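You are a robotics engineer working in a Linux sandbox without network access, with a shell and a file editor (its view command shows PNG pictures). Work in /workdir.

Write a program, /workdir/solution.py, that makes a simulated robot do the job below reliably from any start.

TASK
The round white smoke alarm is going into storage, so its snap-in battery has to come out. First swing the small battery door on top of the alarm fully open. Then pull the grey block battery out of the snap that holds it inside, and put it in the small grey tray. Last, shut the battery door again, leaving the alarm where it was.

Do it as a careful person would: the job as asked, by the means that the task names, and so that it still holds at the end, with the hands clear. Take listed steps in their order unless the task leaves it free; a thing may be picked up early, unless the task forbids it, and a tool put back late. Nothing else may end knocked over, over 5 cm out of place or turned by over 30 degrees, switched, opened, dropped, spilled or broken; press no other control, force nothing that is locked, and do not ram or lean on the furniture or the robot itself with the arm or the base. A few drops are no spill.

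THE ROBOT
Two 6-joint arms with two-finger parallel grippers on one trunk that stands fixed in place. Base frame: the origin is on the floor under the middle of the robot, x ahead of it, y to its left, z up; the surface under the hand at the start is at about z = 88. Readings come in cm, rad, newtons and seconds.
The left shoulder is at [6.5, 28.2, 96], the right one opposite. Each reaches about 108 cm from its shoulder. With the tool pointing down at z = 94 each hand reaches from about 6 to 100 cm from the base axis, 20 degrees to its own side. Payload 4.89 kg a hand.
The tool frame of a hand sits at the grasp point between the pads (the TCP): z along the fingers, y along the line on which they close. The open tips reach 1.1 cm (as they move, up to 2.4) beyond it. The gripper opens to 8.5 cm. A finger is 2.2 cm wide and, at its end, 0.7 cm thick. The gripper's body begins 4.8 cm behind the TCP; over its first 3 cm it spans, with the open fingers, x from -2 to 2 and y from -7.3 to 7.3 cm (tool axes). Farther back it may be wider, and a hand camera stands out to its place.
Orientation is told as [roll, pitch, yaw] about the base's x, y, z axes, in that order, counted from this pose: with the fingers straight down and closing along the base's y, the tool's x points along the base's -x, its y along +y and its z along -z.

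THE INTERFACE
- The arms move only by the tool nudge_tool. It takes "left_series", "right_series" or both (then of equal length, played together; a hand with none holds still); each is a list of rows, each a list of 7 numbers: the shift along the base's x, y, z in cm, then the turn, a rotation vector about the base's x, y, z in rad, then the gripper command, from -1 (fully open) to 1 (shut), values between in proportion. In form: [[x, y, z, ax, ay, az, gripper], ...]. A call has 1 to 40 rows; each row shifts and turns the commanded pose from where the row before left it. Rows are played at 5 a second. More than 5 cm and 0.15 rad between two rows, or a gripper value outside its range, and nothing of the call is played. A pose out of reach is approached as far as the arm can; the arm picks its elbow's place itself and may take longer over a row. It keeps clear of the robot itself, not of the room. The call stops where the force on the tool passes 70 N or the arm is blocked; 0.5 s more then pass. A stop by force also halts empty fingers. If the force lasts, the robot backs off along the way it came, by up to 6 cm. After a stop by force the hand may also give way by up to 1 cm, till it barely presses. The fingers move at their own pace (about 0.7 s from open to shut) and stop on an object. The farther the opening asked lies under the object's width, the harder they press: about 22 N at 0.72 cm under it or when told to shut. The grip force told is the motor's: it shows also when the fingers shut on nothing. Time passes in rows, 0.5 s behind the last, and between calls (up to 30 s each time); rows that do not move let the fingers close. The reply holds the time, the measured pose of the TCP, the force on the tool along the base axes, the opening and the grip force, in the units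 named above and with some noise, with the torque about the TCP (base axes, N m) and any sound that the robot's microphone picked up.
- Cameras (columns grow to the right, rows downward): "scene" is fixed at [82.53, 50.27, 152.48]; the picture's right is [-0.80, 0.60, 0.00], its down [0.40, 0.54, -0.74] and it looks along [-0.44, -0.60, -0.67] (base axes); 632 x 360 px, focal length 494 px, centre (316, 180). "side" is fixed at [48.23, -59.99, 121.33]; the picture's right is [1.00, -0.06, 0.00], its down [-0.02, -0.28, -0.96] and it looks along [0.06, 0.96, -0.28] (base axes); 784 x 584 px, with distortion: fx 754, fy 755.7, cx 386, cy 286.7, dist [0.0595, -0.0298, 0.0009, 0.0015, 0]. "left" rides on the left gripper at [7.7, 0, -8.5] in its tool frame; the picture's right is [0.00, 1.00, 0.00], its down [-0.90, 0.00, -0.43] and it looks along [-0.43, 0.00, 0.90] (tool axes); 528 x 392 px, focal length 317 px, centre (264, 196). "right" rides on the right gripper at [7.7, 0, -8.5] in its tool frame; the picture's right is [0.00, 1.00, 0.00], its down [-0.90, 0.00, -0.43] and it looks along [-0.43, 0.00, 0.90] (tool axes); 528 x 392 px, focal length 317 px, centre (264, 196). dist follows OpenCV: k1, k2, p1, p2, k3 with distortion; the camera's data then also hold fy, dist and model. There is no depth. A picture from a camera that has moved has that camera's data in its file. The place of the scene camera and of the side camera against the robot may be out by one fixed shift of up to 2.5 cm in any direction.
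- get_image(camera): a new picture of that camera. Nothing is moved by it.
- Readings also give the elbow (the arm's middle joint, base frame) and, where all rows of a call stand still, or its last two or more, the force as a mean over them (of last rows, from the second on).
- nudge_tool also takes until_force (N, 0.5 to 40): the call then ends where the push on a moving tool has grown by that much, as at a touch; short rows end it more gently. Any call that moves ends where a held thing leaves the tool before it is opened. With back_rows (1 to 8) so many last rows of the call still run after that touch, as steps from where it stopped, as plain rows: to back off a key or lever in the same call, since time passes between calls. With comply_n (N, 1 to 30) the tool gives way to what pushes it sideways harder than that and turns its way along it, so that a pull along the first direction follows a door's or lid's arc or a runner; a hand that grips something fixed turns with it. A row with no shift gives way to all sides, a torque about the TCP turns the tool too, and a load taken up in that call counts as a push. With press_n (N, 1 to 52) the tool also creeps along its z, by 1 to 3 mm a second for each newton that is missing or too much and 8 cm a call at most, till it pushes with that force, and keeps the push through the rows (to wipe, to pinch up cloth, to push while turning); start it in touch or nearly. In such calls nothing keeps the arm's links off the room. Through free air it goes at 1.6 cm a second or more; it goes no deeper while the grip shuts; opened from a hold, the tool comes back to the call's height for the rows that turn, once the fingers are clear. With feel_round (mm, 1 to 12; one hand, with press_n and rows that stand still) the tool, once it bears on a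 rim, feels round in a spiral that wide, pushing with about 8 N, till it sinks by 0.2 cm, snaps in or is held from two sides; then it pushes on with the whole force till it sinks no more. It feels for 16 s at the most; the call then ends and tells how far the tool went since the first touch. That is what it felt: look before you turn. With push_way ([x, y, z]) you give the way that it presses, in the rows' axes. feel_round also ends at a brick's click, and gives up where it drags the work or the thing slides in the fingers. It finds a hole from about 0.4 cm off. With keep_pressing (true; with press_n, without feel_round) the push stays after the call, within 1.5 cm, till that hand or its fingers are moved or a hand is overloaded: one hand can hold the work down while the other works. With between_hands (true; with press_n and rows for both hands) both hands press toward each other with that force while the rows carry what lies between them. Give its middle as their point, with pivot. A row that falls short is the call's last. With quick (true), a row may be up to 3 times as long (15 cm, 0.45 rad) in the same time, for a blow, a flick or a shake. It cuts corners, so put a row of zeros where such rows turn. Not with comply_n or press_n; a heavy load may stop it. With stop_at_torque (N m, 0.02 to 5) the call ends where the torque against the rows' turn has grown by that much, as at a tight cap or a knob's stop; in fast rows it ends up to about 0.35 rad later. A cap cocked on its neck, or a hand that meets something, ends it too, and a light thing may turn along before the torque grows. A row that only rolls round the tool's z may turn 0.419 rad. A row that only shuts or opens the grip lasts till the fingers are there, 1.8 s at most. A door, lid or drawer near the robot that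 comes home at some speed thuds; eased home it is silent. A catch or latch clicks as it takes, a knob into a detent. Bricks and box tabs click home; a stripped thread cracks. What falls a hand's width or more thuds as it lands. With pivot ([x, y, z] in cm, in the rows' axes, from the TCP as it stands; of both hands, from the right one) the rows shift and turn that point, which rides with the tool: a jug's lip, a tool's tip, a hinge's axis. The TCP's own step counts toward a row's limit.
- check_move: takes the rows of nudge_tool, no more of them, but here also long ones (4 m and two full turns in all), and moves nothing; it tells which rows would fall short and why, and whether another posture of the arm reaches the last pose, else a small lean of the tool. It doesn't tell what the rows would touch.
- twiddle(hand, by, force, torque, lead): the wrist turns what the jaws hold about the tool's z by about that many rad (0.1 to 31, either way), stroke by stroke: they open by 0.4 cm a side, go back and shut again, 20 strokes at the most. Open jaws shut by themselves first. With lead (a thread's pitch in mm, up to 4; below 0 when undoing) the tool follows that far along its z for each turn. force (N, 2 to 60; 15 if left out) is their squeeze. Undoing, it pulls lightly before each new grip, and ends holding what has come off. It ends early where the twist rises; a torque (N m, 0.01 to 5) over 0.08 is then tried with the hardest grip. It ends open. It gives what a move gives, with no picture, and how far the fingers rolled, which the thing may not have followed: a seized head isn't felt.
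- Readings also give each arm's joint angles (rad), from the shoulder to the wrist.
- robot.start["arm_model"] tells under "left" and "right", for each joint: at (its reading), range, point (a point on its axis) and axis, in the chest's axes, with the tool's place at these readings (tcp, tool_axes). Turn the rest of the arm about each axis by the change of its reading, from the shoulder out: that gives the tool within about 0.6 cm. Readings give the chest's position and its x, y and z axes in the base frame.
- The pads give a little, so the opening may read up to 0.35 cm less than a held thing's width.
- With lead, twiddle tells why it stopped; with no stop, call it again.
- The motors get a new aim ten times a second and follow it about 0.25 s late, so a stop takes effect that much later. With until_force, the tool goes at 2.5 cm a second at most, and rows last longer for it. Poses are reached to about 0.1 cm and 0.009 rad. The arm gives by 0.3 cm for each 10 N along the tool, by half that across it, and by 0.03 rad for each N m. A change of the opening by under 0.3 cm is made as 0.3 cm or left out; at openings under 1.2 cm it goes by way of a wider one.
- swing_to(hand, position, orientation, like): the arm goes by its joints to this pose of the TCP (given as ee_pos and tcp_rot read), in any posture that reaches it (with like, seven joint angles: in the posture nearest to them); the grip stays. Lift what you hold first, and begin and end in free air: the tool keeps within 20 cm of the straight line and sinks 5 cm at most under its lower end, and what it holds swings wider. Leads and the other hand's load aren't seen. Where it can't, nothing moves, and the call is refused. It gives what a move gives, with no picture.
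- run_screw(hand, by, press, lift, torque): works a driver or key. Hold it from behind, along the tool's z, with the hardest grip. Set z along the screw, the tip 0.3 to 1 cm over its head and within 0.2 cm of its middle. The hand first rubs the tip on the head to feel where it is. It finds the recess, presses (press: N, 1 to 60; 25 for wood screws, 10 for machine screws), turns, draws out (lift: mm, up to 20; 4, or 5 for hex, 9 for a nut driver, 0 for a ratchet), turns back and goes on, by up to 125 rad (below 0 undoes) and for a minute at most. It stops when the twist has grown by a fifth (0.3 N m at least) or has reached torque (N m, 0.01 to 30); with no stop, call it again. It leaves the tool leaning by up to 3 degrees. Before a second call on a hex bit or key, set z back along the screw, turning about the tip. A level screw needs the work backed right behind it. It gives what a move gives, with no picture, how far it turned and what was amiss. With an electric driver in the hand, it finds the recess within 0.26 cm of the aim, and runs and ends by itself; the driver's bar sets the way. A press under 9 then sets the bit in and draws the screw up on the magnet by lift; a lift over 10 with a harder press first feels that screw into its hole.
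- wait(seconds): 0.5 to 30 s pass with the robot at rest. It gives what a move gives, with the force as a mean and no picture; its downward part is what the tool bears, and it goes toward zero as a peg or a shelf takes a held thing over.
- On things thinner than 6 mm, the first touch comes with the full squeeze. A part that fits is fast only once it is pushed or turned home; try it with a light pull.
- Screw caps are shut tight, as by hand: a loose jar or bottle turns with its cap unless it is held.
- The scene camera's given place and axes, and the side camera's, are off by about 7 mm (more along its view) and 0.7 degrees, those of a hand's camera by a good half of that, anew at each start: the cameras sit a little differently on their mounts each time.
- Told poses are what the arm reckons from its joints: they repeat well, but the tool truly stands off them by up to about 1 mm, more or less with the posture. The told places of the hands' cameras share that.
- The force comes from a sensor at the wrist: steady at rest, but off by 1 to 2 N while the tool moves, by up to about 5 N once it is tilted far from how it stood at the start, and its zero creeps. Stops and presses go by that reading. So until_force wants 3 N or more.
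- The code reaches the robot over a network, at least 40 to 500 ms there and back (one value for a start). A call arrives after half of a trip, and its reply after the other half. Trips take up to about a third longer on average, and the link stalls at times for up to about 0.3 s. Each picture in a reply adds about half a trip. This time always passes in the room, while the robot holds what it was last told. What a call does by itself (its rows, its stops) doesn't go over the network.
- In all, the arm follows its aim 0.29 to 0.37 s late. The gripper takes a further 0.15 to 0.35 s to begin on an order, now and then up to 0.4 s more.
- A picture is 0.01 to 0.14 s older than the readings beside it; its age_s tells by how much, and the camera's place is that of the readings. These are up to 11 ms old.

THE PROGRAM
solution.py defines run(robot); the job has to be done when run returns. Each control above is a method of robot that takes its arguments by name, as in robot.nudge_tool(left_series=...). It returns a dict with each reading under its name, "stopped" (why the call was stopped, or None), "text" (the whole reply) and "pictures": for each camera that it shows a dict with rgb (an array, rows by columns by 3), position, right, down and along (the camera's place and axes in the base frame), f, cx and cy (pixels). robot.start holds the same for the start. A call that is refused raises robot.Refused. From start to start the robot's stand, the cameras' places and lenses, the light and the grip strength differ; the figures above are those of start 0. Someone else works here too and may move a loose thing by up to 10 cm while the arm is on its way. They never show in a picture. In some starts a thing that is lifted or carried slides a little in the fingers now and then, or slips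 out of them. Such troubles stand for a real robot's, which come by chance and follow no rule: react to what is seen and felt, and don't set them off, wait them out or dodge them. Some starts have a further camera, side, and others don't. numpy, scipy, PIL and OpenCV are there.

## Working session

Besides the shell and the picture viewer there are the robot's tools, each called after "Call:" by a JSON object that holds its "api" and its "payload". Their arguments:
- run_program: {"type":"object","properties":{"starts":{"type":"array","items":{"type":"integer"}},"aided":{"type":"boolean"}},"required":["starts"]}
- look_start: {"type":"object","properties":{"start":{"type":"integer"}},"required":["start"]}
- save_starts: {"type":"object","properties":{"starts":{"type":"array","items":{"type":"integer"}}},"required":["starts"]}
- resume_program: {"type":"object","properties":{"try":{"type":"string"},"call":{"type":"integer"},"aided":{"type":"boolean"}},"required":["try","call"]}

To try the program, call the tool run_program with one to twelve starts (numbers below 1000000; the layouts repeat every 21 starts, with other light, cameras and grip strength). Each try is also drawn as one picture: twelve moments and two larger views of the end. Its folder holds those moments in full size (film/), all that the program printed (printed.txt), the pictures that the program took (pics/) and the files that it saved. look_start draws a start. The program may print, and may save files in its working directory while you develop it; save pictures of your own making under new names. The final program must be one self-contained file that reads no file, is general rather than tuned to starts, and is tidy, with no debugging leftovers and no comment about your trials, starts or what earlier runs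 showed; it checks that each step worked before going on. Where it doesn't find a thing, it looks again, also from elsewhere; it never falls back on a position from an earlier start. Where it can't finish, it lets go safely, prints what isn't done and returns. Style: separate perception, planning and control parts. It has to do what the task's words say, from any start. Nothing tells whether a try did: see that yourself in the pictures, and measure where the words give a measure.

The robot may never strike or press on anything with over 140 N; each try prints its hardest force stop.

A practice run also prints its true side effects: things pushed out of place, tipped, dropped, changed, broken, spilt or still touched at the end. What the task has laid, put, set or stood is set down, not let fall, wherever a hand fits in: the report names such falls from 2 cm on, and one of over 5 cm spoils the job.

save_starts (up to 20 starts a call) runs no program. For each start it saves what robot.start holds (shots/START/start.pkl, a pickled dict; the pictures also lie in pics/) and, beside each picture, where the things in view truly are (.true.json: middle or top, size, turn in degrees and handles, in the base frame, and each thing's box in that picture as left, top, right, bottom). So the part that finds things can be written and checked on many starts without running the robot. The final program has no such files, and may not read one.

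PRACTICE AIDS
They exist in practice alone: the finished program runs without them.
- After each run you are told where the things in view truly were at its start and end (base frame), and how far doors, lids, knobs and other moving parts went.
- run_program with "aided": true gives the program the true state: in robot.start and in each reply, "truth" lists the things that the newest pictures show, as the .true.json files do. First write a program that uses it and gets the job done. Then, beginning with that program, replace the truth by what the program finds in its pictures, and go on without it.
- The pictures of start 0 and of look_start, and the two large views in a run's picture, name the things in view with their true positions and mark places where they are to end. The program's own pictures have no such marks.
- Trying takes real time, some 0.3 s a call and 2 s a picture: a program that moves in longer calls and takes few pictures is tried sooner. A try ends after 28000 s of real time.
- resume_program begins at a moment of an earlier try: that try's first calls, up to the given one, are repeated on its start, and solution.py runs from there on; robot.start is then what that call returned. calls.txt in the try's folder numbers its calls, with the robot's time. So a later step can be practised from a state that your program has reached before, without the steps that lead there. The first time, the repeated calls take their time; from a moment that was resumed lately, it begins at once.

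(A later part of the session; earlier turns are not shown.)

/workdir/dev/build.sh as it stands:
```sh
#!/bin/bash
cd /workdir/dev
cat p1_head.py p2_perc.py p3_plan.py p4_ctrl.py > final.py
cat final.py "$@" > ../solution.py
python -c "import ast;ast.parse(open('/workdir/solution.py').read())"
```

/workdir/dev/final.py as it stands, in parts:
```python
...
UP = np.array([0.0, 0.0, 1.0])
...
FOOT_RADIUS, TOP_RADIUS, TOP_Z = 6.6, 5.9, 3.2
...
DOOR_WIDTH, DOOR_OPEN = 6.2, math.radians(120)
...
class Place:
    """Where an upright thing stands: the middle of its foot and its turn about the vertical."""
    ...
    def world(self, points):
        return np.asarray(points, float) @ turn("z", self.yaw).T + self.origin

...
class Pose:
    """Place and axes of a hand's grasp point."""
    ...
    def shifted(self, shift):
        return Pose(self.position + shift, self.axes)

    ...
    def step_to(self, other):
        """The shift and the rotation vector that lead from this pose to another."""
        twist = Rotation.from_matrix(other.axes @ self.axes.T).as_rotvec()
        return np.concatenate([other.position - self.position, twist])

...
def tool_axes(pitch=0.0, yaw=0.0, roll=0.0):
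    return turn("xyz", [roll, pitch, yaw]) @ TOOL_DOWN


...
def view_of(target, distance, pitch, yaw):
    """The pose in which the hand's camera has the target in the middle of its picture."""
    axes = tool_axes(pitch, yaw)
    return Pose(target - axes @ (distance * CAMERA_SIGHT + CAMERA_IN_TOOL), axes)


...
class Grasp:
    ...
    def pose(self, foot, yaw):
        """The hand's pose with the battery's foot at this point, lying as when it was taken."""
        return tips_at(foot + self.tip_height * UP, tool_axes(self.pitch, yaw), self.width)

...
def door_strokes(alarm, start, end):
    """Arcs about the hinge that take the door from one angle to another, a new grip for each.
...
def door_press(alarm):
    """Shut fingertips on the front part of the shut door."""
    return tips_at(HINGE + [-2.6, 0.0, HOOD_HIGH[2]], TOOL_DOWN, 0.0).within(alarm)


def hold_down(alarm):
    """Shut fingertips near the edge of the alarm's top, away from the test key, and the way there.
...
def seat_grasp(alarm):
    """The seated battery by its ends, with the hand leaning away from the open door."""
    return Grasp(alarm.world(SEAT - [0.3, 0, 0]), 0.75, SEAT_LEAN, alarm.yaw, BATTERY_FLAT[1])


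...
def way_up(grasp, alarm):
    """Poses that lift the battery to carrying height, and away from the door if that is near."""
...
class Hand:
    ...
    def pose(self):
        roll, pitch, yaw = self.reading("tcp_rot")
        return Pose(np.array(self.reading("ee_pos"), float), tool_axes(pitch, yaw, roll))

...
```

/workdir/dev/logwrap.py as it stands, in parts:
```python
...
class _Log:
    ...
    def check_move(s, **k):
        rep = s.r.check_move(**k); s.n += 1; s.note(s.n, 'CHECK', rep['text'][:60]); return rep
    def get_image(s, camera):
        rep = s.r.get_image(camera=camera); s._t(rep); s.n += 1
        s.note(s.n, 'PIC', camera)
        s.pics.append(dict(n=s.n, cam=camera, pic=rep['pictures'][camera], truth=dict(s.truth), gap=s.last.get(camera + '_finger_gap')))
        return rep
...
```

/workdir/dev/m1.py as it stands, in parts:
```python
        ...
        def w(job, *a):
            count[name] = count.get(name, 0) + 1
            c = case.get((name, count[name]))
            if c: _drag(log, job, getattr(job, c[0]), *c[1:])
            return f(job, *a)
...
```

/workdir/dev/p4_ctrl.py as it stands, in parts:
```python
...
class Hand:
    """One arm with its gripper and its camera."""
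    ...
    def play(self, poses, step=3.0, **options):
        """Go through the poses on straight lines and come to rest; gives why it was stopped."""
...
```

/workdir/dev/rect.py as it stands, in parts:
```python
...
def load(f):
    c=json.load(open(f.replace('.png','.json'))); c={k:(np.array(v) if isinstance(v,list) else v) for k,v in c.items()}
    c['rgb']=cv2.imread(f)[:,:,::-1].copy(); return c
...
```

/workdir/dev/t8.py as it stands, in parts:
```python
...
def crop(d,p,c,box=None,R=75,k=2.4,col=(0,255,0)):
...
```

View /workdir/runs/019_start13/film.png

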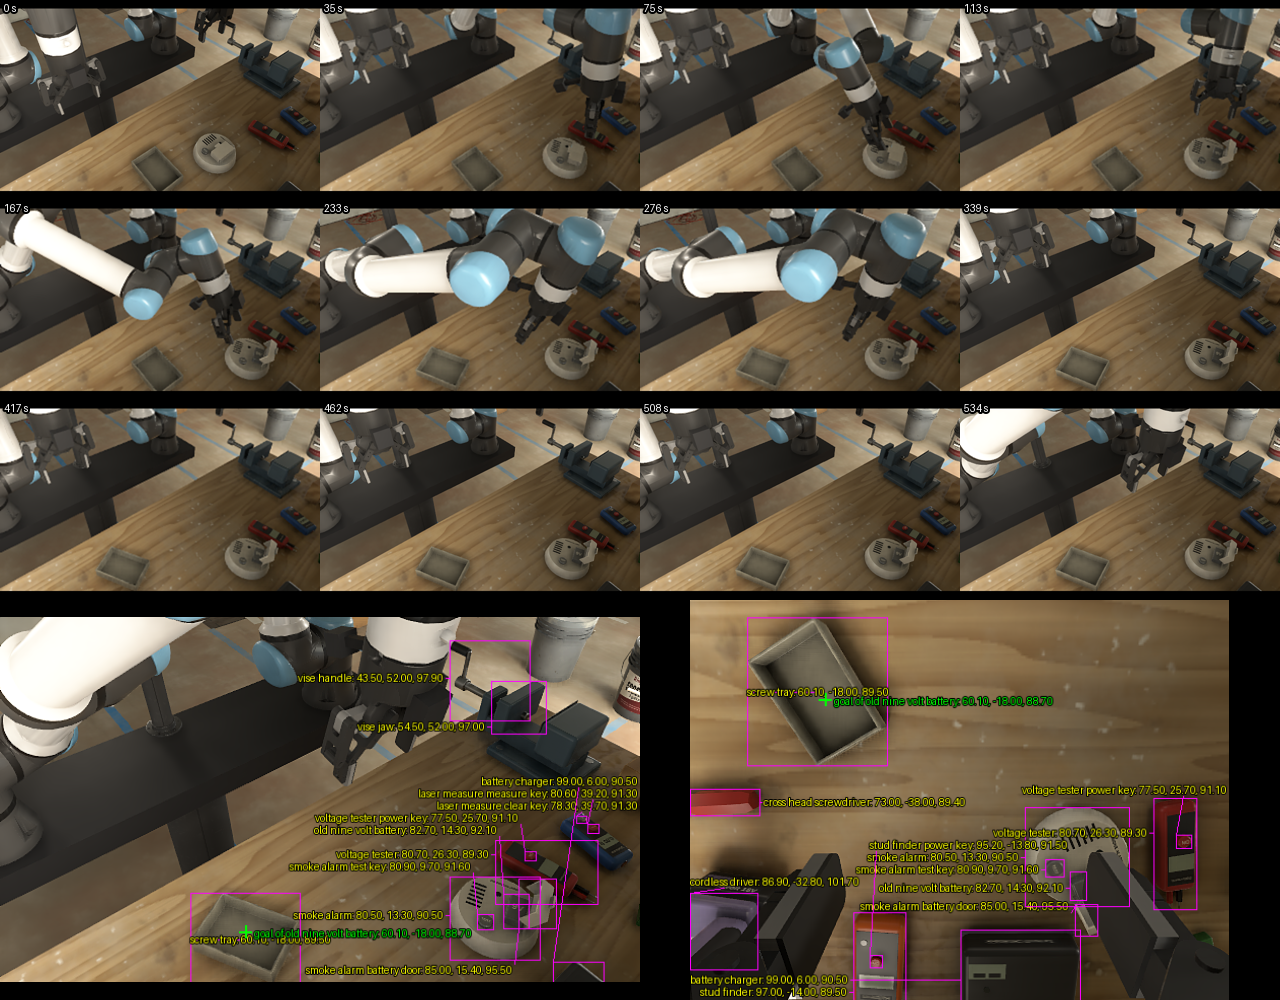

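```bash
cd /workdir; ls shots | head -30 | tr '\n' ' '; python - <<'E'
import pickle,pprint
import glob
f=sorted(glob.glob('/workdir/shots/*/start.pkl'))[0]
s=pickle.load(open(f,'rb'))
print(f, [k for k in s])
m=s['arm_model']
for side in ('left','right'):
    print(side); 
    for k,v in (m[side].items() if isinstance(m[side],dict) else enumerate(m[side])): print(' ',k,v)
for f in sorted(glob.glob('/workdir/shots/*/start.pkl'))[:12]:
    s=pickle.load(open(f,'rb')); print(f.split('/')[-2], s['chest position'], s['arm_model']['left']['joints'][0]['point'] if 'joints' in s['arm_model']['left'] else '')
E
ls runs/019_start13; sed -n 104,108p runs/019_start13/calls.txt | cut -c1-300
```

```text
0 1 10 11 12 13 14 15 16 17 18 19 2 20 21 22 23 24 25 26 27 28 29 3 30 31 32 33 34 35 /workdir/shots/0/start.pkl ['stopped', 'text', 'time', 'left_ee_pos', 'left_tcp_rot', 'left_ft_force', 'left_torque', 'left_finger_gap', 'left_finger_force', 'left_joint angles', 'left_elbow', 'right_ee_pos', 'right_tcp_rot', 'right_ft_force', 'right_torque', 'right_finger_gap', 'right_finger_force', 'right_joint angles', 'right_elbow', 'chest position', 'chest axes', 'pictures', 'arm_model']
left
  at [-0.037, -0.04311, 0.0, 1.58476, 1.54165, 1.57027, -0.03718]
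  range [[-2.96706, 2.96706], [-1.65806, 1.95477], [0.0, 0.0], [0.03491, 2.86234], [-1.15192, 4.76475], [-2.96706, 2.96706], [-3.05433, 3.05433]]
  point [[6.0, 42.0, 0.0], [6.51, 28.21, 0.0], [6.51, 28.21, 0.0], [4.19, 41.23, 42.46], [43.35, 42.68, 43.6], [43.82, 29.99, 43.6], [53.81, 30.36, 33.6]]
  axis [[0.0, 0.0, -1.0], [-0.0371, 0.9993, 0.0], [0.0, 0.0, 0.0], [-0.0371, 0.9993, 0.0], [0.0371, -0.9993, 0.0], [0.9993, 0.0371, 0.0], [0.0, 0.0005, 1.0]]
  slides [False, False, False, False, False, False, False]
  tcp [53.81, 30.35, 19.4]
  tool_axes [[-1.0, 0.0001, 0.0], [0.0001, 1.0, -0.0005], [0.0, -0.0005, -1.0]]
right
  at [0.38066, -0.01396, 0.0, 1.50343, 1.49051, 1.5708, 0.38031]
  range [[-2.96706, 2.96706], [-1.65806, 1.95477], [0.0, 0.0], [0.03491, 2.86234], [-1.15192, 4.76475], [-2.96706, 2.96706], [-3.05433, 3.05433]]
  point [[6.0, -42.0, 0.0], [0.87, -29.19, 0.0], [0.87, -29.19, 0.0], [5.19, -41.57, 42.5], [41.46, -27.05, 45.68], [36.74, -15.26, 45.68], [46.04, -11.55, 35.69]]
  axis [[0.0, 0.0, 1.0], [-0.3715, 0.9284, 0.0], [0.0, 0.0, 0.0], [-0.3715, 0.9284, 0.0], [0.3715, -0.9284, 0.0], [-0.9284, -0.3715, -0.001], [0.0009, 0.0003, -1.0]]
  slides [False, False, False, False, False, False, False]
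  tcp [46.05, -11.54, 21.48]
  tool_axes [[-1.0, -0.0003, -0.0009], [-0.0003, 1.0, 0.0003], [0.0009, 0.0003, -1.0]]
0 [0.0, 0.01, 96.0] 
1 [-0.01, -0.01, 96.02] 
10 [-0.02, -0.0, 95.99] 
11 [0.01, 0.01, 96.01] 
12 [-0.02, 0.01, 96.01] 
13 [0.01, 0.01, 95.99] 
14 [0.01, -0.02, 96.0] 
15 [0.01, 0.01, 95.99] 
16 [-0.02, -0.0, 95.98] 
17 [-0.0, 0.0, 96.0] 
18 [-0.01, 0.0, 96.0] 
19 [-0.02, 0.01, 96.0] 
calls.txt
film
film.png
log.txt
pics
pics.pkl
printed.txt
solution.py
104 204.5 s nudge_tool
105 206.6 s nudge_tool
106 209.9 s nudge_tool
107 212.8 s nudge_tool
108 215.3 s nudge_tool
```

```bash
cd /workdir/dev && cat > ik.py <<'E'
import pickle, numpy as np, math
from scipy.spatial.transform import Rotation as R
from scipy.optimize import least_squares
exec(open('/workdir/dev/final.py').read())
S=pickle.load(open('/workdir/shots/0/start.pkl','rb'))
IDX=[0,1,3,4,5,6]
class Arm:
    def __init__(s,side):
        m=S['arm_model'][side]; s.at=np.array(m['at'])[IDX]; s.rng=np.array(m['range'])[IDX]
        s.pt=np.array(m['point'])[IDX]+[0,0,96]; s.ax=np.array(m['axis'])[IDX]; s.ax/=np.linalg.norm(s.ax,axis=1)[:,None]
        s.tcp=np.array(m['tcp'])+[0,0,96]; s.T=np.array(m['tool_axes']).T
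        s.K=[np.array([[0,-a[2],a[1]],[a[2],0,-a[0]],[-a[1],a[0],0]]) for a in s.ax]
    def fk(s,q,full=False):
        M=np.eye(3); t=np.zeros(3); P=[];A=[]
        for i in range(6):
            P.append(M@s.pt[i]+t); A.append(M@s.ax[i])
            d=q[i]-s.at[i]; Ri=np.eye(3)+math.sin(d)*s.K[i]+(1-math.cos(d))*s.K[i]@s.K[i]
            t=M@(s.pt[i]-Ri@s.pt[i])+t; M=M@Ri
        return (M@s.tcp+t, M@s.T, np.array(P), np.array(A))
    def ik(s,pose,q0=None,n=60):
        q=s.at.copy() if q0 is None else q0.copy()
        for _ in range(n):
            p,M,P,A=s.fk(q)
            e=np.r_[pose.position-p, 20*R.from_matrix(pose.axes@M.T).as_rotvec()]
            if np.linalg.norm(e)<0.01: break
            J=np.vstack([np.cross(A,p-P).T,20*A.T])
            dq=J.T@np.linalg.solve(J@J.T+0.5*np.eye(6),e)
            dq*=min(1,0.25/np.abs(dq).max())
            q=np.clip(q+dq,s.rng[:,0],s.rng[:,1])
        return q,np.linalg.norm(e)
L,Rr=Arm('left'),Arm('right')
if __name__=='__main__':
    for arm,p,r in ((L,[79.32,20.13,94.93],[-.984,-.014,.243]),(L,[79.14,20.03,94.2],[-.98,0,.24]),(L,[74.9,29.03,101.41],[-.979,0,.241]),(L,[80.44,21.85,104.42],[-.815,.044,-.581]),(Rr,[73.6,1.15,106.01],[.014,.19,.232]),(Rr,[67.17,-1.95,119.48],[0,.162,0]),(Rr,[81.6,13.76,94.2],[0,-.456,.438])):
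        q,e=arm.ik(Pose(np.array(p),tool_axes(r[1],r[2],r[0]))); print(np.round(q,2),round(e,2))
E
python ik.py
```

```text
[-0.16  0.64  1.56  2.33  0.59  0.14] 0.0
[-0.16  0.65  1.56  2.33  0.6   0.14] 0.0
[-0.31  0.45  1.61  1.95  0.6  -0.13] 0.01
[-0.09  1.14  0.09  0.62  0.99 -0.84] 0.01
[0.39 1.11 0.03 0.95 1.53 0.15] 0.27
[0.38 0.88 0.11 0.83 1.51 0.37] 0.01
[0.5  0.97 0.81 2.24 1.6  0.06] 0.01
```

```bash
cd /workdir/runs; for d in 018_start10[1-9] 018_start110 019_start15; do f=$d/log.txt; n=$(grep -n -i "pop" $f | head -1 | cut -d: -f1); echo == $d $(grep combine_views $f | tail -1 | cut -c1-60); sed -n "$((n-4)),$((n-1))p" $f | cut -c1-110 ; done 2>/dev/null | head -60; cat ../dev/clr.py
```

```text
== 018_start101 combine_views P([68.17 7.09 88.12],-0.3) [ 0.68 -0.49 -
67 t=126.3 left p=[69.98, 23.79, 101.21] r=[-0.979, 0.0, -0.21] F=[1.3, -2.8, -3.2] gap=0.0 gf=33.6   
68 t=129.2 left p=[69.88, 13.78, 94.04] r=[-0.979, 0.0, -0.21] F=[1.8, -2.5, -3.0] gap=0.0 gf=32.6   
69 t=132.8 left p=[69.85, 13.81, 92.92] r=[-0.979, 0.0, -0.21] F=[2.0, -3.2, -2.2] gap=0.0 gf=32.8   stopped i
70 t=134.5 left p=[69.86, 13.78, 92.92] r=[-0.981, 0.0, -0.21] F=[0.6, -3.1, 2.5] gap=0.0 gf=32.8   
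== 018_start102 combine_views P([68.04 7.02 88.13],-0.2) [ 0.33 0.22 -
67 t=127.0 left p=[69.77, 23.73, 101.18] r=[-0.984, 0.002, -0.199] F=[-0.3, -2.5, -1.2] gap=0.0 gf=19.1   
68 t=129.9 left p=[69.67, 13.63, 94.11] r=[-0.983, 0.002, -0.199] F=[0.3, -2.0, -1.0] gap=0.0 gf=19.4   
69 t=133.5 left p=[69.71, 13.62, 92.98] r=[-0.984, 0.002, -0.199] F=[-0.3, -3.1, 0.8] gap=0.0 gf=19.7   stoppe
70 t=135.2 left p=[69.71, 13.62, 92.97] r=[-0.986, 0.0, -0.199] F=[-1.5, -3.0, 4.8] gap=0.0 gf=19.6   
== 018_start103 combine_views P([67.86 7.05 88.12],0.2) [ 0.45 -0.14 0
67 t=149.3 left p=[69.36, 23.68, 101.25] r=[-0.982, -0.005, -0.204] F=[-1.8, 3.3, 2.9] gap=0.0 gf=23.5   
68 t=152.6 left p=[69.51, 13.77, 94.03] r=[-0.983, 0.005, -0.197] F=[-1.6, 3.7, 3.1] gap=0.0 gf=23.3   
69 t=156.6 left p=[69.54, 13.77, 92.91] r=[-0.983, 0.005, -0.197] F=[-0.8, 2.7, 3.9] gap=0.0 gf=23.3   stopped
70 t=158.6 left p=[69.54, 13.76, 92.91] r=[-0.983, 0.003, -0.197] F=[-1.5, 4.8, 8.2] gap=0.0 gf=23.7   
== 018_start104 combine_views P([67.96 7.23 88.19],-0.2) [ 0.05 -0.01 -
67 t=139.8 left p=[69.75, 23.93, 101.31] r=[-0.983, -0.004, -0.207] F=[-0.4, 1.6, 1.9] gap=0.0 gf=18.6   
68 t=142.9 left p=[69.6, 13.83, 94.15] r=[-0.984, -0.002, -0.209] F=[0.0, 2.0, 1.7] gap=0.0 gf=18.3   
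69 t=146.9 left p=[69.65, 13.83, 92.98] r=[-0.984, -0.002, -0.209] F=[0.0, 1.4, 2.9] gap=0.0 gf=18.6   stopped
70 t=148.8 left p=[69.65, 13.83, 92.98] r=[-0.986, -0.002, -0.21] F=[-1.0, 1.5, 7.4] gap=0.0 gf=18.3   
== 018_start105 combine_views P([63.21 7.11 88.12],0.5) [ 0.02 0.5 -0
67 t=135.5 left p=[64.62, 23.71, 101.26] r=[-0.981, -0.007, -0.189] F=[0.0, 1.0, 2.7] gap=0.0 gf=29.9   
68 t=138.5 left p=[64.8, 13.77, 94.01] r=[-0.981, -0.005, -0.19] F=[-0.1, 1.0, 3.0] gap=0.0 gf=30.5   
69 t=141.9 left p=[64.79, 13.79, 93.1] r=[-0.983, -0.004, -0.19] F=[0.6, 0.5, 3.9] gap=0.0 gf=30.8   stopped i
70 t=143.7 left p=[64.79, 13.79, 93.09] r=[-0.979, -0.001, -0.188] F=[-1.2, 0.3, 11.6] gap=0.0 gf=30.5   
== 018_start106 combine_views P([73.36 6.92 88.14],1.3) [-0.35 0.2 -0
67 t=138.3 left p=[74.61, 23.66, 101.3] r=[-0.988, 0.005, -0.175] F=[-1.0, 1.5, -0.2] gap=0.0 gf=18.7   
68 t=141.3 left p=[74.68, 13.61, 94.11] r=[-0.983, 0.0, -0.177] F=[-1.8, 1.4, 0.0] gap=0.0 gf=18.5   
69 t=145.2 left p=[74.73, 13.67, 92.95] r=[-0.983, 0.0, -0.177] F=[-1.3, 0.8, 0.6] gap=0.0 gf=18.5   stopped i
70 t=147.0 left p=[74.72, 13.66, 92.94] r=[-0.984, -0.002, -0.176] F=[-2.6, 0.9, 4.9] gap=0.0 gf=18.2   
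== 018_start107 combine_views P([67.88 7.09 88.13],-0.2) [-0.17 0.53
67 t=149.7 left p=[69.51, 23.84, 101.25] r=[-0.979, 0.005, -0.2] F=[-1.0, 1.6, 2.0] gap=0.0 gf=31.4   
68 t=152.9 left p=[69.51, 13.78, 94.0] r=[-0.982, -0.002, -0.202] F=[-1.0, 2.0, 1.6] gap=0.0 gf=31.3   
69 t=156.9 left p=[69.52, 13.84, 92.89] r=[-0.985, 0.0, -0.202] F=[-0.2, 2.6, 2.2] gap=0.0 gf=31.0   stopped i
70 t=158.9 left p=[69.53, 13.82, 92.88] r=[-0.986, 0.0, -0.204] F=[-3.2, 4.4, 9.0] gap=0.0 gf=31.4   
== 018_start108 combine_views P([63.03 7.07 88.15],0.8) [ 0.06 0.09 -0
66 t=130.2 right p=[64.16, 7.06, 94.1] r=[0.003, -0.454, 0.009] F=[-0.2, 0.3, -0.1] gap=4.61 gf=28.3   
67 t=133.1 left p=[64.49, 23.81, 101.25] r=[-0.984, -0.002, -0.188] F=[0.9, 1.7, 1.0] gap=0.0 gf=23.4   
68 t=136.1 left p=[64.55, 13.73, 94.11] r=[-0.977, 0.005, -0.189] F=[1.2, 2.2, 0.9] gap=0.0 gf=23.7   
69 t=140.1 left p=[64.58, 13.81, 92.87] r=[-0.977, 0.005, -0.189] F=[1.4, 2.7, 2.2] gap=0.0 gf=23.3   stopped 
== 018_start109 combine_views P([73.08 6.99 88.12],-0.6) [ 0.04 -0.35 -
67 t=124.0 left p=[75.0, 23.68, 101.21] r=[-0.979, 0.002, -0.204] F=[-4.2, -0.4, -1.7] gap=0.0 gf=19.3   
68 t=126.8 left p=[74.72, 13.59, 94.07] r=[-0.979, 0.002, -0.213] F=[-4.3, -0.2, -1.1] gap=0.0 gf=19.3   
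69 t=130.2 left p=[74.74, 13.59, 93.11] r=[-0.979, 0.002, -0.213] F=[-3.7, 0.1, -0.1] gap=0.0 gf=19.4   stoppe
70 t=131.8 left p=[74.74, 13.6, 93.1] r=[-0.981, 0.0, -0.213] F=[-4.9, -0.2, 4.5] gap=0.0 gf=19.9   
== 018_start110 combine_views P([67.94 7.11 88.18],-0.3) [-0.06 0.33
67 t=148.3 left p=[69.69, 23.76, 101.27] r=[-0.979, 0.003, -0.204] F=[1.9, -1.6, -0.7] gap=0.0 gf=29.7   
68 t=151.5 left p=[69.62, 13.77, 94.21] r=[-0.979, 0.001, -0.204] F=[2.0, -1.2, -1.3] gap=0.0 gf=29.6   
69 t=155.6 left p=[69.66, 13.77, 92.97] r=[-0.981, 0.002, -0.204] F=[1.8, -1.5, 0.2] gap=0.0 gf=29.1   stopped
70 t=157.6 left p=[69.66, 13.78, 92.96] r=[-0.982, 0.0, -0.204] F=[1.1, -1.5, 4.4] gap=0.0 gf=29.6   
== 019_start15 combine_views P([64.34 10.84 88.12],-23.6) [ 0.05 -0.49
90 t=187.2 left p=[72.48, 25.45, 101.19] r=[-0.977, -0.004, -0.618] F=[-1.1, -3.2, -0.8] gap=0.0 gf=35.6 door=
91 t=190.2 left p=[68.52, 16.32, 93.97] r=[-0.979, -0.002, -0.611] F=[-1.5, -3.9, -0.9] gap=0.0 gf=34.9 door=1
92 t=193.7 left p=[68.61, 16.29, 92.99] r=[-0.979, -0.002, -0.611] F=[-1.2, -3.6, 0.7] gap=0.0 gf=35.6 door=11
93 t=195.5 left p=[68.61, 16.3, 92.98] r=[-0.981, -0.002, -0.611] F=[-1.7, -3.6, 5.5] gap=0.0 gf=35.3 door=119
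exec(open('p1_head.py').read()+open('p2_perc.py').read()+open('p3_plan.py').read())
from scipy.spatial import cKDTree
def link(a,b,r,w):
    P=[]
    for t in np.linspace(0,1,max(int(np.linalg.norm(np.subtract(a,b))/0.3),2)):
        c=np.array(a)*(1-t)+np.array(b)*t
        for ang in np.linspace(0,2*np.pi,10,endpoint=False):
            for x in np.linspace(-w,w,7): P.append([x,c[0]+r*np.cos(ang),c[1]+r*np.sin(ang)])
    return P
def gripper(gap):
    tip=tip_reach(gap); th=np.interp(gap,[0,4.6,8.5],[0.8,0.38,0]); h=gap/2
    fo=(2.57+h,tip-5.1); kn=(3.06+3.15*np.cos(th)+0.38*np.sin(th),5.49+3.15*np.sin(th)-0.38*np.cos(th)-13.85)
    fi=(0.77+h,tip-4.45)
    P=link((h+.35,tip-.35),(h+.35,tip-3.7),.35,1.1)+link((h+1.0,tip-3.3),fo,.6,1.35)+link(fo,kn,.6,1.35)+link(kn,(3.06,-8.4),.7,1.0)+link(fi,(1.3,-7.8),.6,1.95)
    P=np.array(P); P=np.vstack([P,P*[1,-1,1]])
    palm=[[3.75*np.cos(a),3.9*np.sin(a),z] for a in np.linspace(0,6.28,50) for z in np.arange(-30,-7.5,.5)]
    cam=[CAMERA_IN_TOOL+[x,y,z] for x in np.linspace(-4,2.3,8) for y in np.linspace(-2.5,2.5,7) for z in (-3,-1.5,0,1)]
    return np.vstack([P,palm,cam])
G0,G1=gripper(0),gripper(4.6)
A=Place(np.zeros(3),0.)
def put(G,p): return G@p.axes.T+p.position
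pk=seat_grasp(A).pick
R=cKDTree(np.vstack([put(G1,pk.shifted(d*UP)) for d in (0,0.4,0.8)]))
def pose(cx,cy,lean,az,spin=0):
    axes=turn('z',az)@tool_axes(roll=-lean)@turn('z',spin)
    t=tips_at([cx,cy,TOP_Z],axes,0.0)
    L=put(G0,t); near=L[(G0[:,2]>1.5)]; low=near[np.argsort(near[:,2])[:7]].mean(0)
    return t.shifted(np.array([cx,cy,TOP_Z])-low)
def ev(t):
    d=[R.query(put(G0,t.shifted(u*UP)))[0].min() for u in (0,0.8)]
    L=put(G0,t); out=L[np.hypot(L[:,0],L[:,1])>7]; lo=out[out[:,2].argmin()]
    hood=box_distance((L-HINGE)@turn('y',DOOR_OPEN),HOOD_LOW,HOOD_HIGH).min()
    return np.round(d,2),np.round(lo,1),round(hood,1)
if __name__=='__main__':
  print('now',ev(hold_down(A)[0]))
  for cx,cy in ((-1.2,5.1),(0,5.2),(1.5,5.0),(2.4,4.7),(-3,4.2)):
    for lean in (0.96,1.05):
        for az in (0.5,0,-0.3,-0.6):
            print(cx,cy,lean,az,*ev(pose(cx,cy,lean,az)))
```

```bash
cd /workdir/dev && cat > reach1.py <<'E'
exec(open('ik.py').read().split("if __name__")[0])
def ok(arm,poses):
    q=None
    for p in poses:
        q,e=arm.ik(p,q)
        if e>0.1 or q[2]<0.15: return False
    return True
def grid(name,fn):
    print(name)
    for yaw in (-30,-15,0,15,30):
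        row=[]
        for x,y in ((53,7),(56,0),(56,14),(63,-3),(63,17),(73,-3),(73,7),(73,17),(78,-1),(78,7),(78,15),(80,0),(80,14),(83,7)):
            row.append(fn(Place(np.array([x,y,88.1]),math.radians(yaw))))
        print(f'  {yaw:4d}',' '.join(f'{r:>5}' if not isinstance(r,(bool,np.bool_)) else ('    .' if r else '    X') for r in row))
print('      ',' '.join(f'{x},{y}'.rjust(5) for x,y in ((53,7),(56,0),(56,14),(63,-3),(63,17),(73,-3),(73,7),(73,17),(78,-1),(78,7),(78,15),(80,0),(80,14),(83,7))))
def v(a,d,p,y): return view_of(a.world(TOP_Z*UP),d,p,a.yaw+y)
if __name__=='__main__':
    grid('door strokes',lambda a: ok(L,[p for s in door_strokes(a,0,DOOR_OPEN+.06) for p in (s[0],s[-1])]))
    grid('door press',lambda a: ok(L,[door_press(a).shifted(4*UP)]))
    grid('seat',lambda a: ok(Rr,[seat_grasp(a).pick]+way_up(seat_grasp(a),a)))
    grid('hold',lambda a: ok(L,hold_down(a)[1]))
    grid('left survey',lambda a: ''.join('.X'[not ok(L,[v(a,21,p,y)])] for p,y in ((0.1,0),(-.2,.7),(-.2,-1),(-.5,0))))
    grid('right survey',lambda a: ''.join('.X'[not ok(Rr,[v(a,21,p,y)])] for p,y in ((0.1,0),(-.2,-.7),(-.2,1),(-.5,0))))
    grid('door views',lambda a: ''.join('.X'[not ok(L,[v(a,23,p,y)])] for p,y in ((-.4,-1.3),(-.2,0))))
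    grid('batt views',lambda a: ''.join('.X'[not ok(Rr,[view_of(a.origin,28,0.1,y)])] for y in (1.1,-1.1,0)))
E
python reach1.py
```

```text
        53,7  56,0 56,14 63,-3 63,17 73,-3  73,7 73,17 78,-1  78,7 78,15  80,0 80,14  83,7
door strokes
   -30     .     .     .     .     .     X     .     .     X     X     .     X     .     X
   -15     .     .     .     .     .     X     .     .     X     .     .     X     .     X
     0     .     .     .     .     .     .     .     .     X     .     .     X     .     X
    15     .     .     .     .     .     .     .     .     X     .     .     X     .     X
    30     .     .     .     .     .     .     .     .     .     .     .     X     .     X
door press
   -30     .     .     .     .     .     .     .     .     .     .     .     .     .     .
   -15     .     .     .     .     .     .     .     .     .     .     .     .     .     .
     0     .     .     .     .     .     .     .     .     .     .     .     .     .     .
    15     .     .     .     .     .     .     .     .     .     .     .     .     .     .
    30     .     .     .     .     .     .     .     .     .     .     .     .     .     .
seat
   -30     .     .     .     .     .     .     .     .     .     .     .     .     .     .
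   -15     .     .     .     .     .     .     .     .     .     .     .     .     .     .
     0     .     .     .     .     .     .     .     .     .     .     .     .     .     .
    15     .     .     .     .     .     .     .     .     .     .     .     .     .     .
    30     .     .     .     .     .     .     .     .     .     .     .     .     .     .
hold
   -30     .     .     .     .     .     X     X     X     X     X     X     X     X     X
   -15     .     .     .     .     .     .     .     .     X     X     X     X     X     X
     0     .     .     .     .     .     .     .     .     .     .     .     .     .     .
    15     .     .     .     .     .     .     .     .     .     .     .     .     .     .
    30     .     .     .     .     .     .     .     .     .     .     .     .     .     .
left survey
   -30  ....  ....  ....  ....  ....  ....  ....  ....  ....  ....  ....  X...  ....  X...
   -15  ....  ....  ....  ....  ....  ....  ....  ....  ....  ....  ....  X...  ....  X...
     0  ....  ....  ....  ....  ....  ....  ....  ....  ....  ....  ....  X...  ....  X...
    15  ....  ....  ....  ....  ....  ....  ....  ....  ....  ....  ....  X...  ....  ....
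    30  ....  ....  ....  ....  ....  ....  ....  ....  ....  ....  ....  ....  ....  ....
right survey
   -30  ....  ....  ....  ....  ....  ....  ....  XX..  ....  XX..  XX..  ....  XX..  XX..
   -15  ....  ....  ....  ....  ....  ....  ....  XX..  ....  XX..  XX..  X...  XX..  XX..
     0  ....  ....  ....  ....  ....  ....  ....  XX..  ....  X...  XX..  X...  XX..  XX..
    15  ....  ....  ....  ....  ....  ....  ....  X...  ....  X...  XX..  X...  XX..  X...
    30  ....  ....  ....  ....  ....  ....  ....  X...  ....  X...  X...  X...  X.X.  X...
door views
   -30    ..    ..    ..    ..    ..    ..    ..    ..    ..    ..    ..    ..    ..    ..
   -15    ..    ..    ..    ..    ..    ..    ..    ..    ..    ..    ..    ..    ..    ..
     0    ..    ..    ..    ..    ..    ..    ..    ..    ..    ..    ..    ..    ..    ..
    15    ..    ..    ..    ..    ..    ..    ..    ..    ..    ..    ..    ..    ..    ..
    30    ..    ..    ..    ..    ..    ..    ..    ..    ..    ..    ..    ..    ..    ..
batt views
   -30   ...   ...   ...   ...   ...   ...   ...   XXX   ...   XXX   XXX   ...   XXX   XXX
   -15   ...   ...   ...   ...   ...   ...   ...   XXX   ...   XXX   XXX   ...   XXX   XXX
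     0   ...   ...   ...   ...   ...   ...   ...   XXX   ...   XXX   XXX   ...   XXX   XXX
    15   ...   ...   ...   ...   ...   ...   ...   XXX   ...   XXX   XXX   ...   XXX   XXX
    30   ...   ...   ...   ...   ...   ...   ...   XXX   ...   XXX   XXX   ...   XXX   XXX
```

```bash
cd /workdir/dev && cat > q1.py <<'E'

def run(robot):
    L = Hand(robot, 'left'); L.gap_asked = 0.0
    alarm = Place(np.array([80.5, 13.25, 88.15]), math.radians(25.1))
    touch, way = hold_down(alarm)
    print(np.round(touch.position, 2), [np.round(w.position, 2) for w in way])
    rows = [[*a.step_to(b).tolist(), 1.0] for a, b in zip([L.pose, *way[1:]], [*way[1:], touch])]
    print(robot.check_move(left_series=rows)['text'][:700])
    L.play(way[1:], step=1.5); print(L.reply['text'][:1500])
    L.play([way[2]], step=1.5); print(L.reply['text'][:400])
    for c in ('scene', 'left', 'right'): robot.get_image(camera=c)
E
./build.sh q1.py
```

```text
(no output)
```

Call:
{"api": "resume_program", "payload": {"try": "runs/019_start13", "call": 106, "aided": true}}

```text
start 13: the program ran to its end; ended at 214 s after 6 calls; force stops 0; side effects: smoke alarm was pushed out of place; mantel tray was pushed out of place; old cell is still touched; picture: runs/020_start13/film.png
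truly, at the start (base frame, cm): smoke alarm battery door middle [74.9, 7.0, 92.8], turned to -0.0 degrees (shut 0.0, open 120.0); smoke alarm middle [73.0, 7.0, 90.5], turned 0.0 degrees; screw tray middle [67.0, -11.0, 89.5], turned 0.0 degrees; vise handle middle [43.5, 52.0, 97.9], turned to 0.0 degrees (shut 0.0, open 2970.0); vise jaw middle [54.5, 52.0, 97.0], slid to 0.0 (shut 0.0, open 6.6); cross head screwdriver middle [73.0, -38.0, 89.4], turned 3.0 degrees; voltage tester power key middle [77.5, 25.7, 91.1], slid to -0.0 (shut 0.0, open 0.4); voltage tester middle [80.7, 26.3, 89.3], turned -80.0 degrees; smoke alarm test key middle [71.8, 3.6, 91.6], slid to -0.0 (shut 0.0, open 0.4); cordless driver middle [86.9, -32.8, 101.7], turned 170.0 degrees; laser measure clear key middle [78.3, 39.7, 91.3], slid to -0.0 (shut 0.0, open 0.4); laser measure measure key middle [80.6, 39.2, 91.3], slid to -0.0 (shut 0.0, open 0.4); laser measure middle [82.0, 39.0, 89.4], turned -100.0 degrees; battery pack middle [87.0, -32.0, 90.3], turned 170.0 degrees; pack a release key middle [86.1, -37.4, 90.7], slid to -0.0 (shut 0.0, open 0.4)
truly, at the end (base frame, cm): smoke alarm battery door middle [85.0, 15.4, 95.5], turned to 119.7 degrees (shut 0.0, open 120.0); smoke alarm middle [80.5, 13.3, 90.5], turned 25.0 degrees; old nine volt battery middle [82.7, 14.3, 92.1], turned 25.0 degrees; screw tray middle [60.1, -18.0, 89.5], turned 29.0 degrees; smoke alarm test key middle [80.9, 9.7, 91.6], slid to -0.0 (shut 0.0, open 0.4); voltage tester power key middle [77.5, 25.7, 91.1], slid to -0.0 (shut 0.0, open 0.4); voltage tester middle [80.7, 26.3, 89.3], turned -80.0 degrees; battery charger middle [99.0, 6.0, 90.5], turned -90.0 degrees; laser measure measure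 key middle [80.6, 39.2, 91.3], slid to -0.0 (shut 0.0, open 0.4); laser measure middle [82.0, 39.0, 89.4], turned -100.0 degrees; laser measure clear key middle [78.3, 39.7, 91.3], slid to -0.0 (shut 0.0, open 0.4); new nine volt battery middle [95.0, 32.0, 88.8], turned 20.0 degrees; stud finder power key middle [95.2, -13.8, 91.5], slid to -0.0 (shut 0.0, open 0.4); stud finder middle [97.0, -14.0, 89.5], turned -95.0 degrees; plinth block middle [80.0, 58.0, 92.0], turned 85.0 degrees; vise jaw middle [54.5, 52.0, 97.0], slid to 0.0 (shut 0.0, open 6.6)
truly, parts that move: smoke alarm battery door turns from 0 (shut) to 120 (open) degrees: -0 at the start, -0 to 120 on the way, 119.7 at the end; vise handle turns from 0 (shut) to 2970 (open) degrees: 0 at the start, 0 to 0 on the way, 0 at the end; vise jaw slides from 0 (shut) to 66 (open) mm: 0 at the start, 0 to 0 on the way, 0 at the end; voltage tester power key slides from 0 (shut) to 4 (open) mm: -0 at the start, -0 to -0 on the way, -0 at the end; smoke alarm test key slides from 0 (shut) to 4 (open) mm: -0 at the start, -0 to -0 on the way, -0 at the end; laser measure clear key slides from 0 (shut) to 4 (open) mm: -0 at the start, -0 to -0 on the way, -0 at the end; laser measure measure key slides from 0 (shut) to 4 (open) mm: -0 at the start, -0 to -0 on the way, -0 at the end; pack a release key slides from 0 (shut) to 4 (open) mm: -0 at the start, -0 to -0 on the way, -0 at the end
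[79.14 19.98 93.27] [array([ 74.89,  29.03, 101.27]), array([78.29, 21.79, 94.87]), array([79.14, 19.98, 94.07])]
every row is in reach
time: 212.9
left_ee_pos: [79.3, 20.29, 94.97]
left_tcp_rot: [-0.985, -0.016, 0.243]
left_ft_force: [0.1, 3.3, -1.3]
left_mean force: [0.27, 3.38, -1.17]
left_torque: [-0.51, -0.1, -0.16]
left_finger_gap: 0.0
left_finger_force: 24.4
left_joint angles: [-0.166, 0.644, 0.0, 1.557, 2.332, 0.592, 0.14]
left_elbow: [31.31, 45.48, 129.99]
right_ee_pos: [81.51, 13.74, 94.27]
right_tcp_rot: [0.005, -0.457, 0.438]
right_ft_force: [0.5, -1.9, -0.6]
right_mean force: [0.14, -1.86, -0.58]
right_torque: [0.25, 0.03, 0.12]
right_finger_gap: 4.61
right_finger_force: 30.3
right_joint angles: [0.497, 0.974, 0.0, 0.812, 2.241, 1.59, 0.052]
right_elbow: [36.6, -24.59, 119.9]
left joints allow a turn about the tool's z of: [3.142, -2.793]
the left forearm leant on something, up to 53 N
chest position: [-0.14, -0.01, 95.99]
chest axes: [[1.0, 0.0, 0.0015], [0.0, 1.0, 0.0001], [-0.0015, -0.0001, 1.0]]
hardest press of base, trunk or arm so far: 53 N
time: 213.9
left_ee_pos: [79.47, 20.2, 94.92]
left_tcp_rot: [-0.985, -0.016, 0.241]
left_ft_force: [-0.4, 2.7, -1.2]
left_mean force: [0.11, 2.78, -1.5]
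left_torque: [-0.44, -0.13, -0.09]
left_finger_gap: 0.0
left_finger_force: 24.9
left_joint angles: [-0.164, 0.644, 0.0, 1.553, 2.33, 0.592, 0.138]
left_elbow: [31.31, 45.48, 129.99]
right_ee_pos: [81.6, 13.64, 94.23]
right_tcp_rot: [0.007, -0.454,
```

```bash
cd /workdir/runs/020_start13; ls pics film; cat printed.txt | tail -5; cd /workdir/dev; cat > links.py <<'E'
exec(open('ik.py').read().split("if __name__")[0])
for al in (Place(np.array([80.5,13.25,88.15]),math.radians(25.1)),Place(np.array([73,7,88.15]),0),Place(np.array([68,7,88.15]),0),Place(np.array([63,7,88.15]),0)):
    t,way=hold_down(al); q,e=L.ik(way[0]); q,e=L.ik(t,q); p,M,P,A=L.fk(q); print(np.round(q,2)); print(np.round(P,1))
E
python links.py; python - <<'E'
import json,glob
for f in glob.glob('/workdir/shots/13/pics/*scene*.true.json')+glob.glob('/workdir/shots/13/*scene*.true.json'):
    t=json.load(open(f)); t=t.get('things',t) if isinstance(t,dict) else t
    for x in t:
        c=x.get('centre') or x.get('top')
        if c and c[1]>20: print(x['name'],c,x.get('size'),x.get('yaw'))
E
```

```text
film:
00_0s.png
01_23s.png
02_35s.png
03_54s.png
04_75s.png
05_88s.png
06_106s.png
07_119s.png
08_144s.png
09_177s.png
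10_200s.png
11_214s.png

pics:
138_scene.json
138_scene.png
139_left.json
139_left.png
140_right.json
140_right.png
left_finger_force: 24.9
left_joint angles: [-0.164, 0.644, 0.0, 1.553, 2.33, 0.592, 0.138]
left_elbow: [31.31, 45.48, 129.99]
right_ee_pos: [81.6, 13.64, 94.23]
right_tcp_rot: [0.007, -0.454,
[-0.16  0.66  1.56  2.34  0.6   0.14]
[[  6.   42.   96. ]
 [  8.2  28.4  96. ]
 [ 31.9  45.5 129.5]
 [ 62.6  50.5 105.6]
 [ 64.6  37.9 105.6]
 [ 76.4  31.4 101.2]]
[-0.07  0.71  1.33  1.67  0.64 -0.45]
[[  6.   42.   96. ]
 [  6.9  28.2  96. ]
 [ 33.7  43.1 128.3]
 [ 68.5  45.4 110.4]
 [ 69.3  32.8 110.4]
 [ 77.   25.2 101.2]]
[-0.07  0.6   1.52  1.74  0.64 -0.46]
[[  6.   42.   96. ]
 [  7.   28.2  96. ]
 [ 30.1  43.  131. ]
 [ 63.5  45.4 110.5]
 [ 64.4  32.7 110.5]
 [ 72.   25.2 101.2]]
[-0.08  0.5   1.68  1.8   0.65 -0.47]
[[  6.   42.   96. ]
 [  7.1  28.2  96. ]
 [ 26.5  42.9 133.2]
 [ 58.4  45.3 110.5]
 [ 59.4  32.7 110.5]
 [ 67.   25.2 101.2]]
vise handle [43.5, 52.0, 97.9] None None
vise jaw [54.5, 52.0, 97.0] None None
voltage tester power key [77.5, 25.7, 91.1] None None
voltage tester [80.7, 26.3, 89.3] [4.6, 16.0, 2.6] -80.0
laser measure clear key [78.3, 39.7, 91.3] None None
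laser measure measure key [80.6, 39.2, 91.3] None None
laser measure [82.0, 39.0, 89.4] [5.0, 11.5, 2.8] -100.0
```

View /workdir/runs/020_start13/film.png

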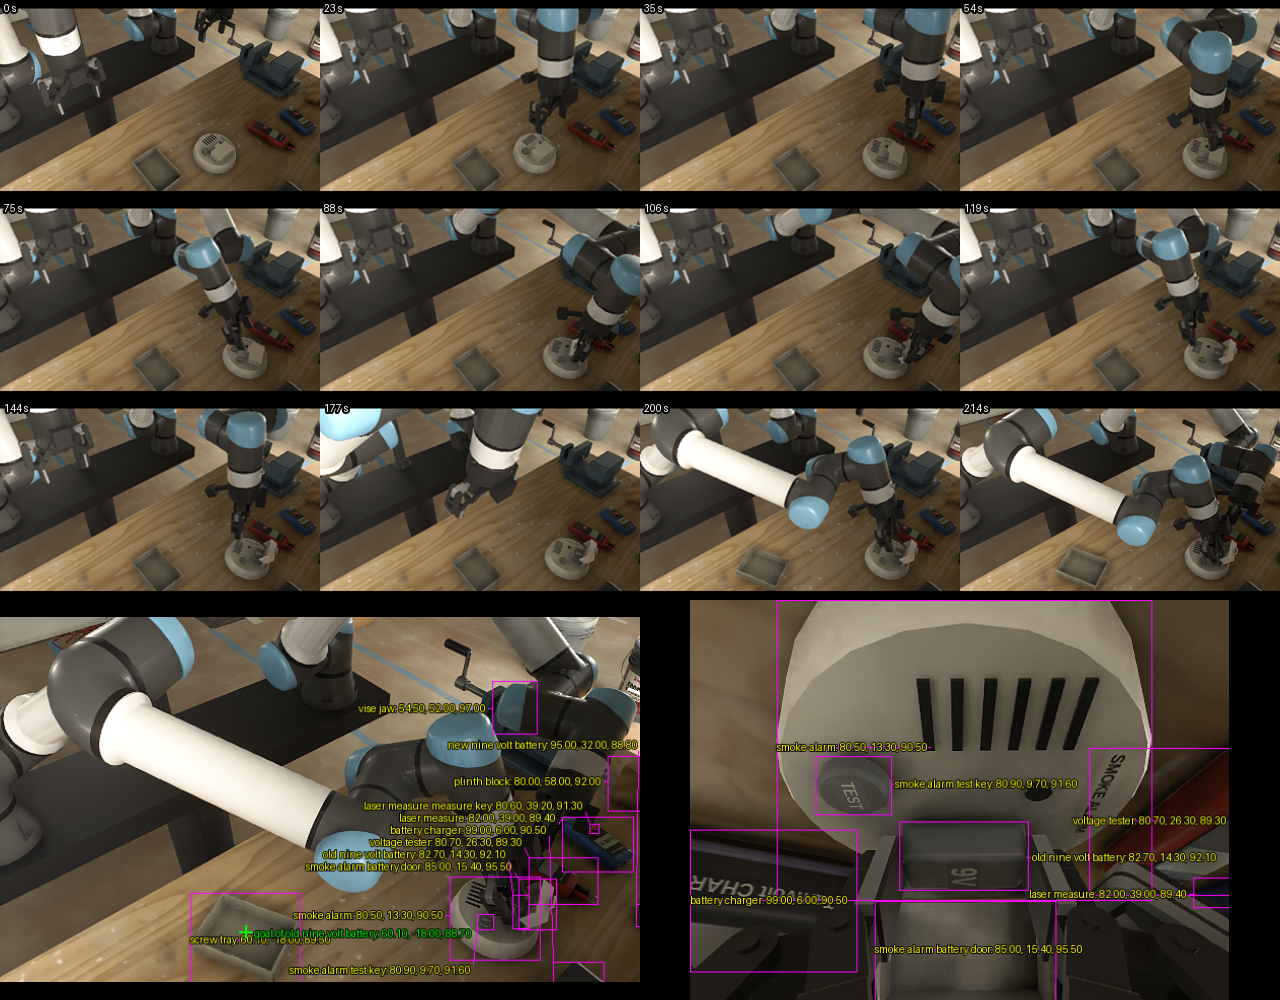

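```bash
cd /workdir/dev; python - <<'E'
import json,glob
seen={}
for s in (13,15,18,19,22,25):
  fs=glob.glob(f'/workdir/shots/{s}/**/*.true.json',recursive=True)
  loc={}
  for f in fs:
    t=json.load(open(f)); t=t.get('things',t) if isinstance(t,dict) else t
    for x in t: loc[x['name']]=x
  if 'smoke alarm' not in loc: continue
  ax=loc['smoke alarm']['centre'][0]
  for n,x in loc.items():
    c=x.get('centre') or x.get('top')
    if c and x.get('size'): seen[n]=([round(c[0]-ax,1),c[1],c[2]],x.get('size'),x.get('yaw'))
for n,v in seen.items(): print(n,v)
E
python - <<'E'
from PIL import Image
import glob
a=Image.open('/workdir/runs/020_start13/pics/138_scene.png').crop((420,0,632,220)).resize((636,660),Image.LANCZOS)
b=Image.open(glob.glob('/workdir/shots/13/pics/*scene.png')[0]).crop((420,0,632,220)).resize((636,660),Image.LANCZOS)
m=Image.new('RGB',(1272,660)); m.paste(a,(0,0)); m.paste(b,(636,0)); m.save('/workdir/dev/g.png')
E
```

```text
smoke alarm ([0.0, 7.0, 90.5], [13.2, 13.2, 5.1], 0.0)
screw tray ([-6.0, -11.0, 89.5], [13.0, 9.0, 3.0], 0.0)
cross head screwdriver ([0.0, -38.0, 89.4], [3.2, 20.0, 2.8], 3.0)
voltage tester ([7.7, 26.3, 89.3], [4.6, 16.0, 2.6], -80.0)
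cordless driver ([13.9, -32.8, 101.7], [6.0, 16.7, 18.3], 170.0)
laser measure ([9.0, 39.0, 89.4], [5.0, 11.5, 2.8], -100.0)
battery pack ([14.0, -32.0, 90.3], [7.0, 10.5, 4.6], 170.0)
old nine volt battery ([2.4, 7.0, 92.1], [2.6, 4.6, 1.7], 0.0)
```

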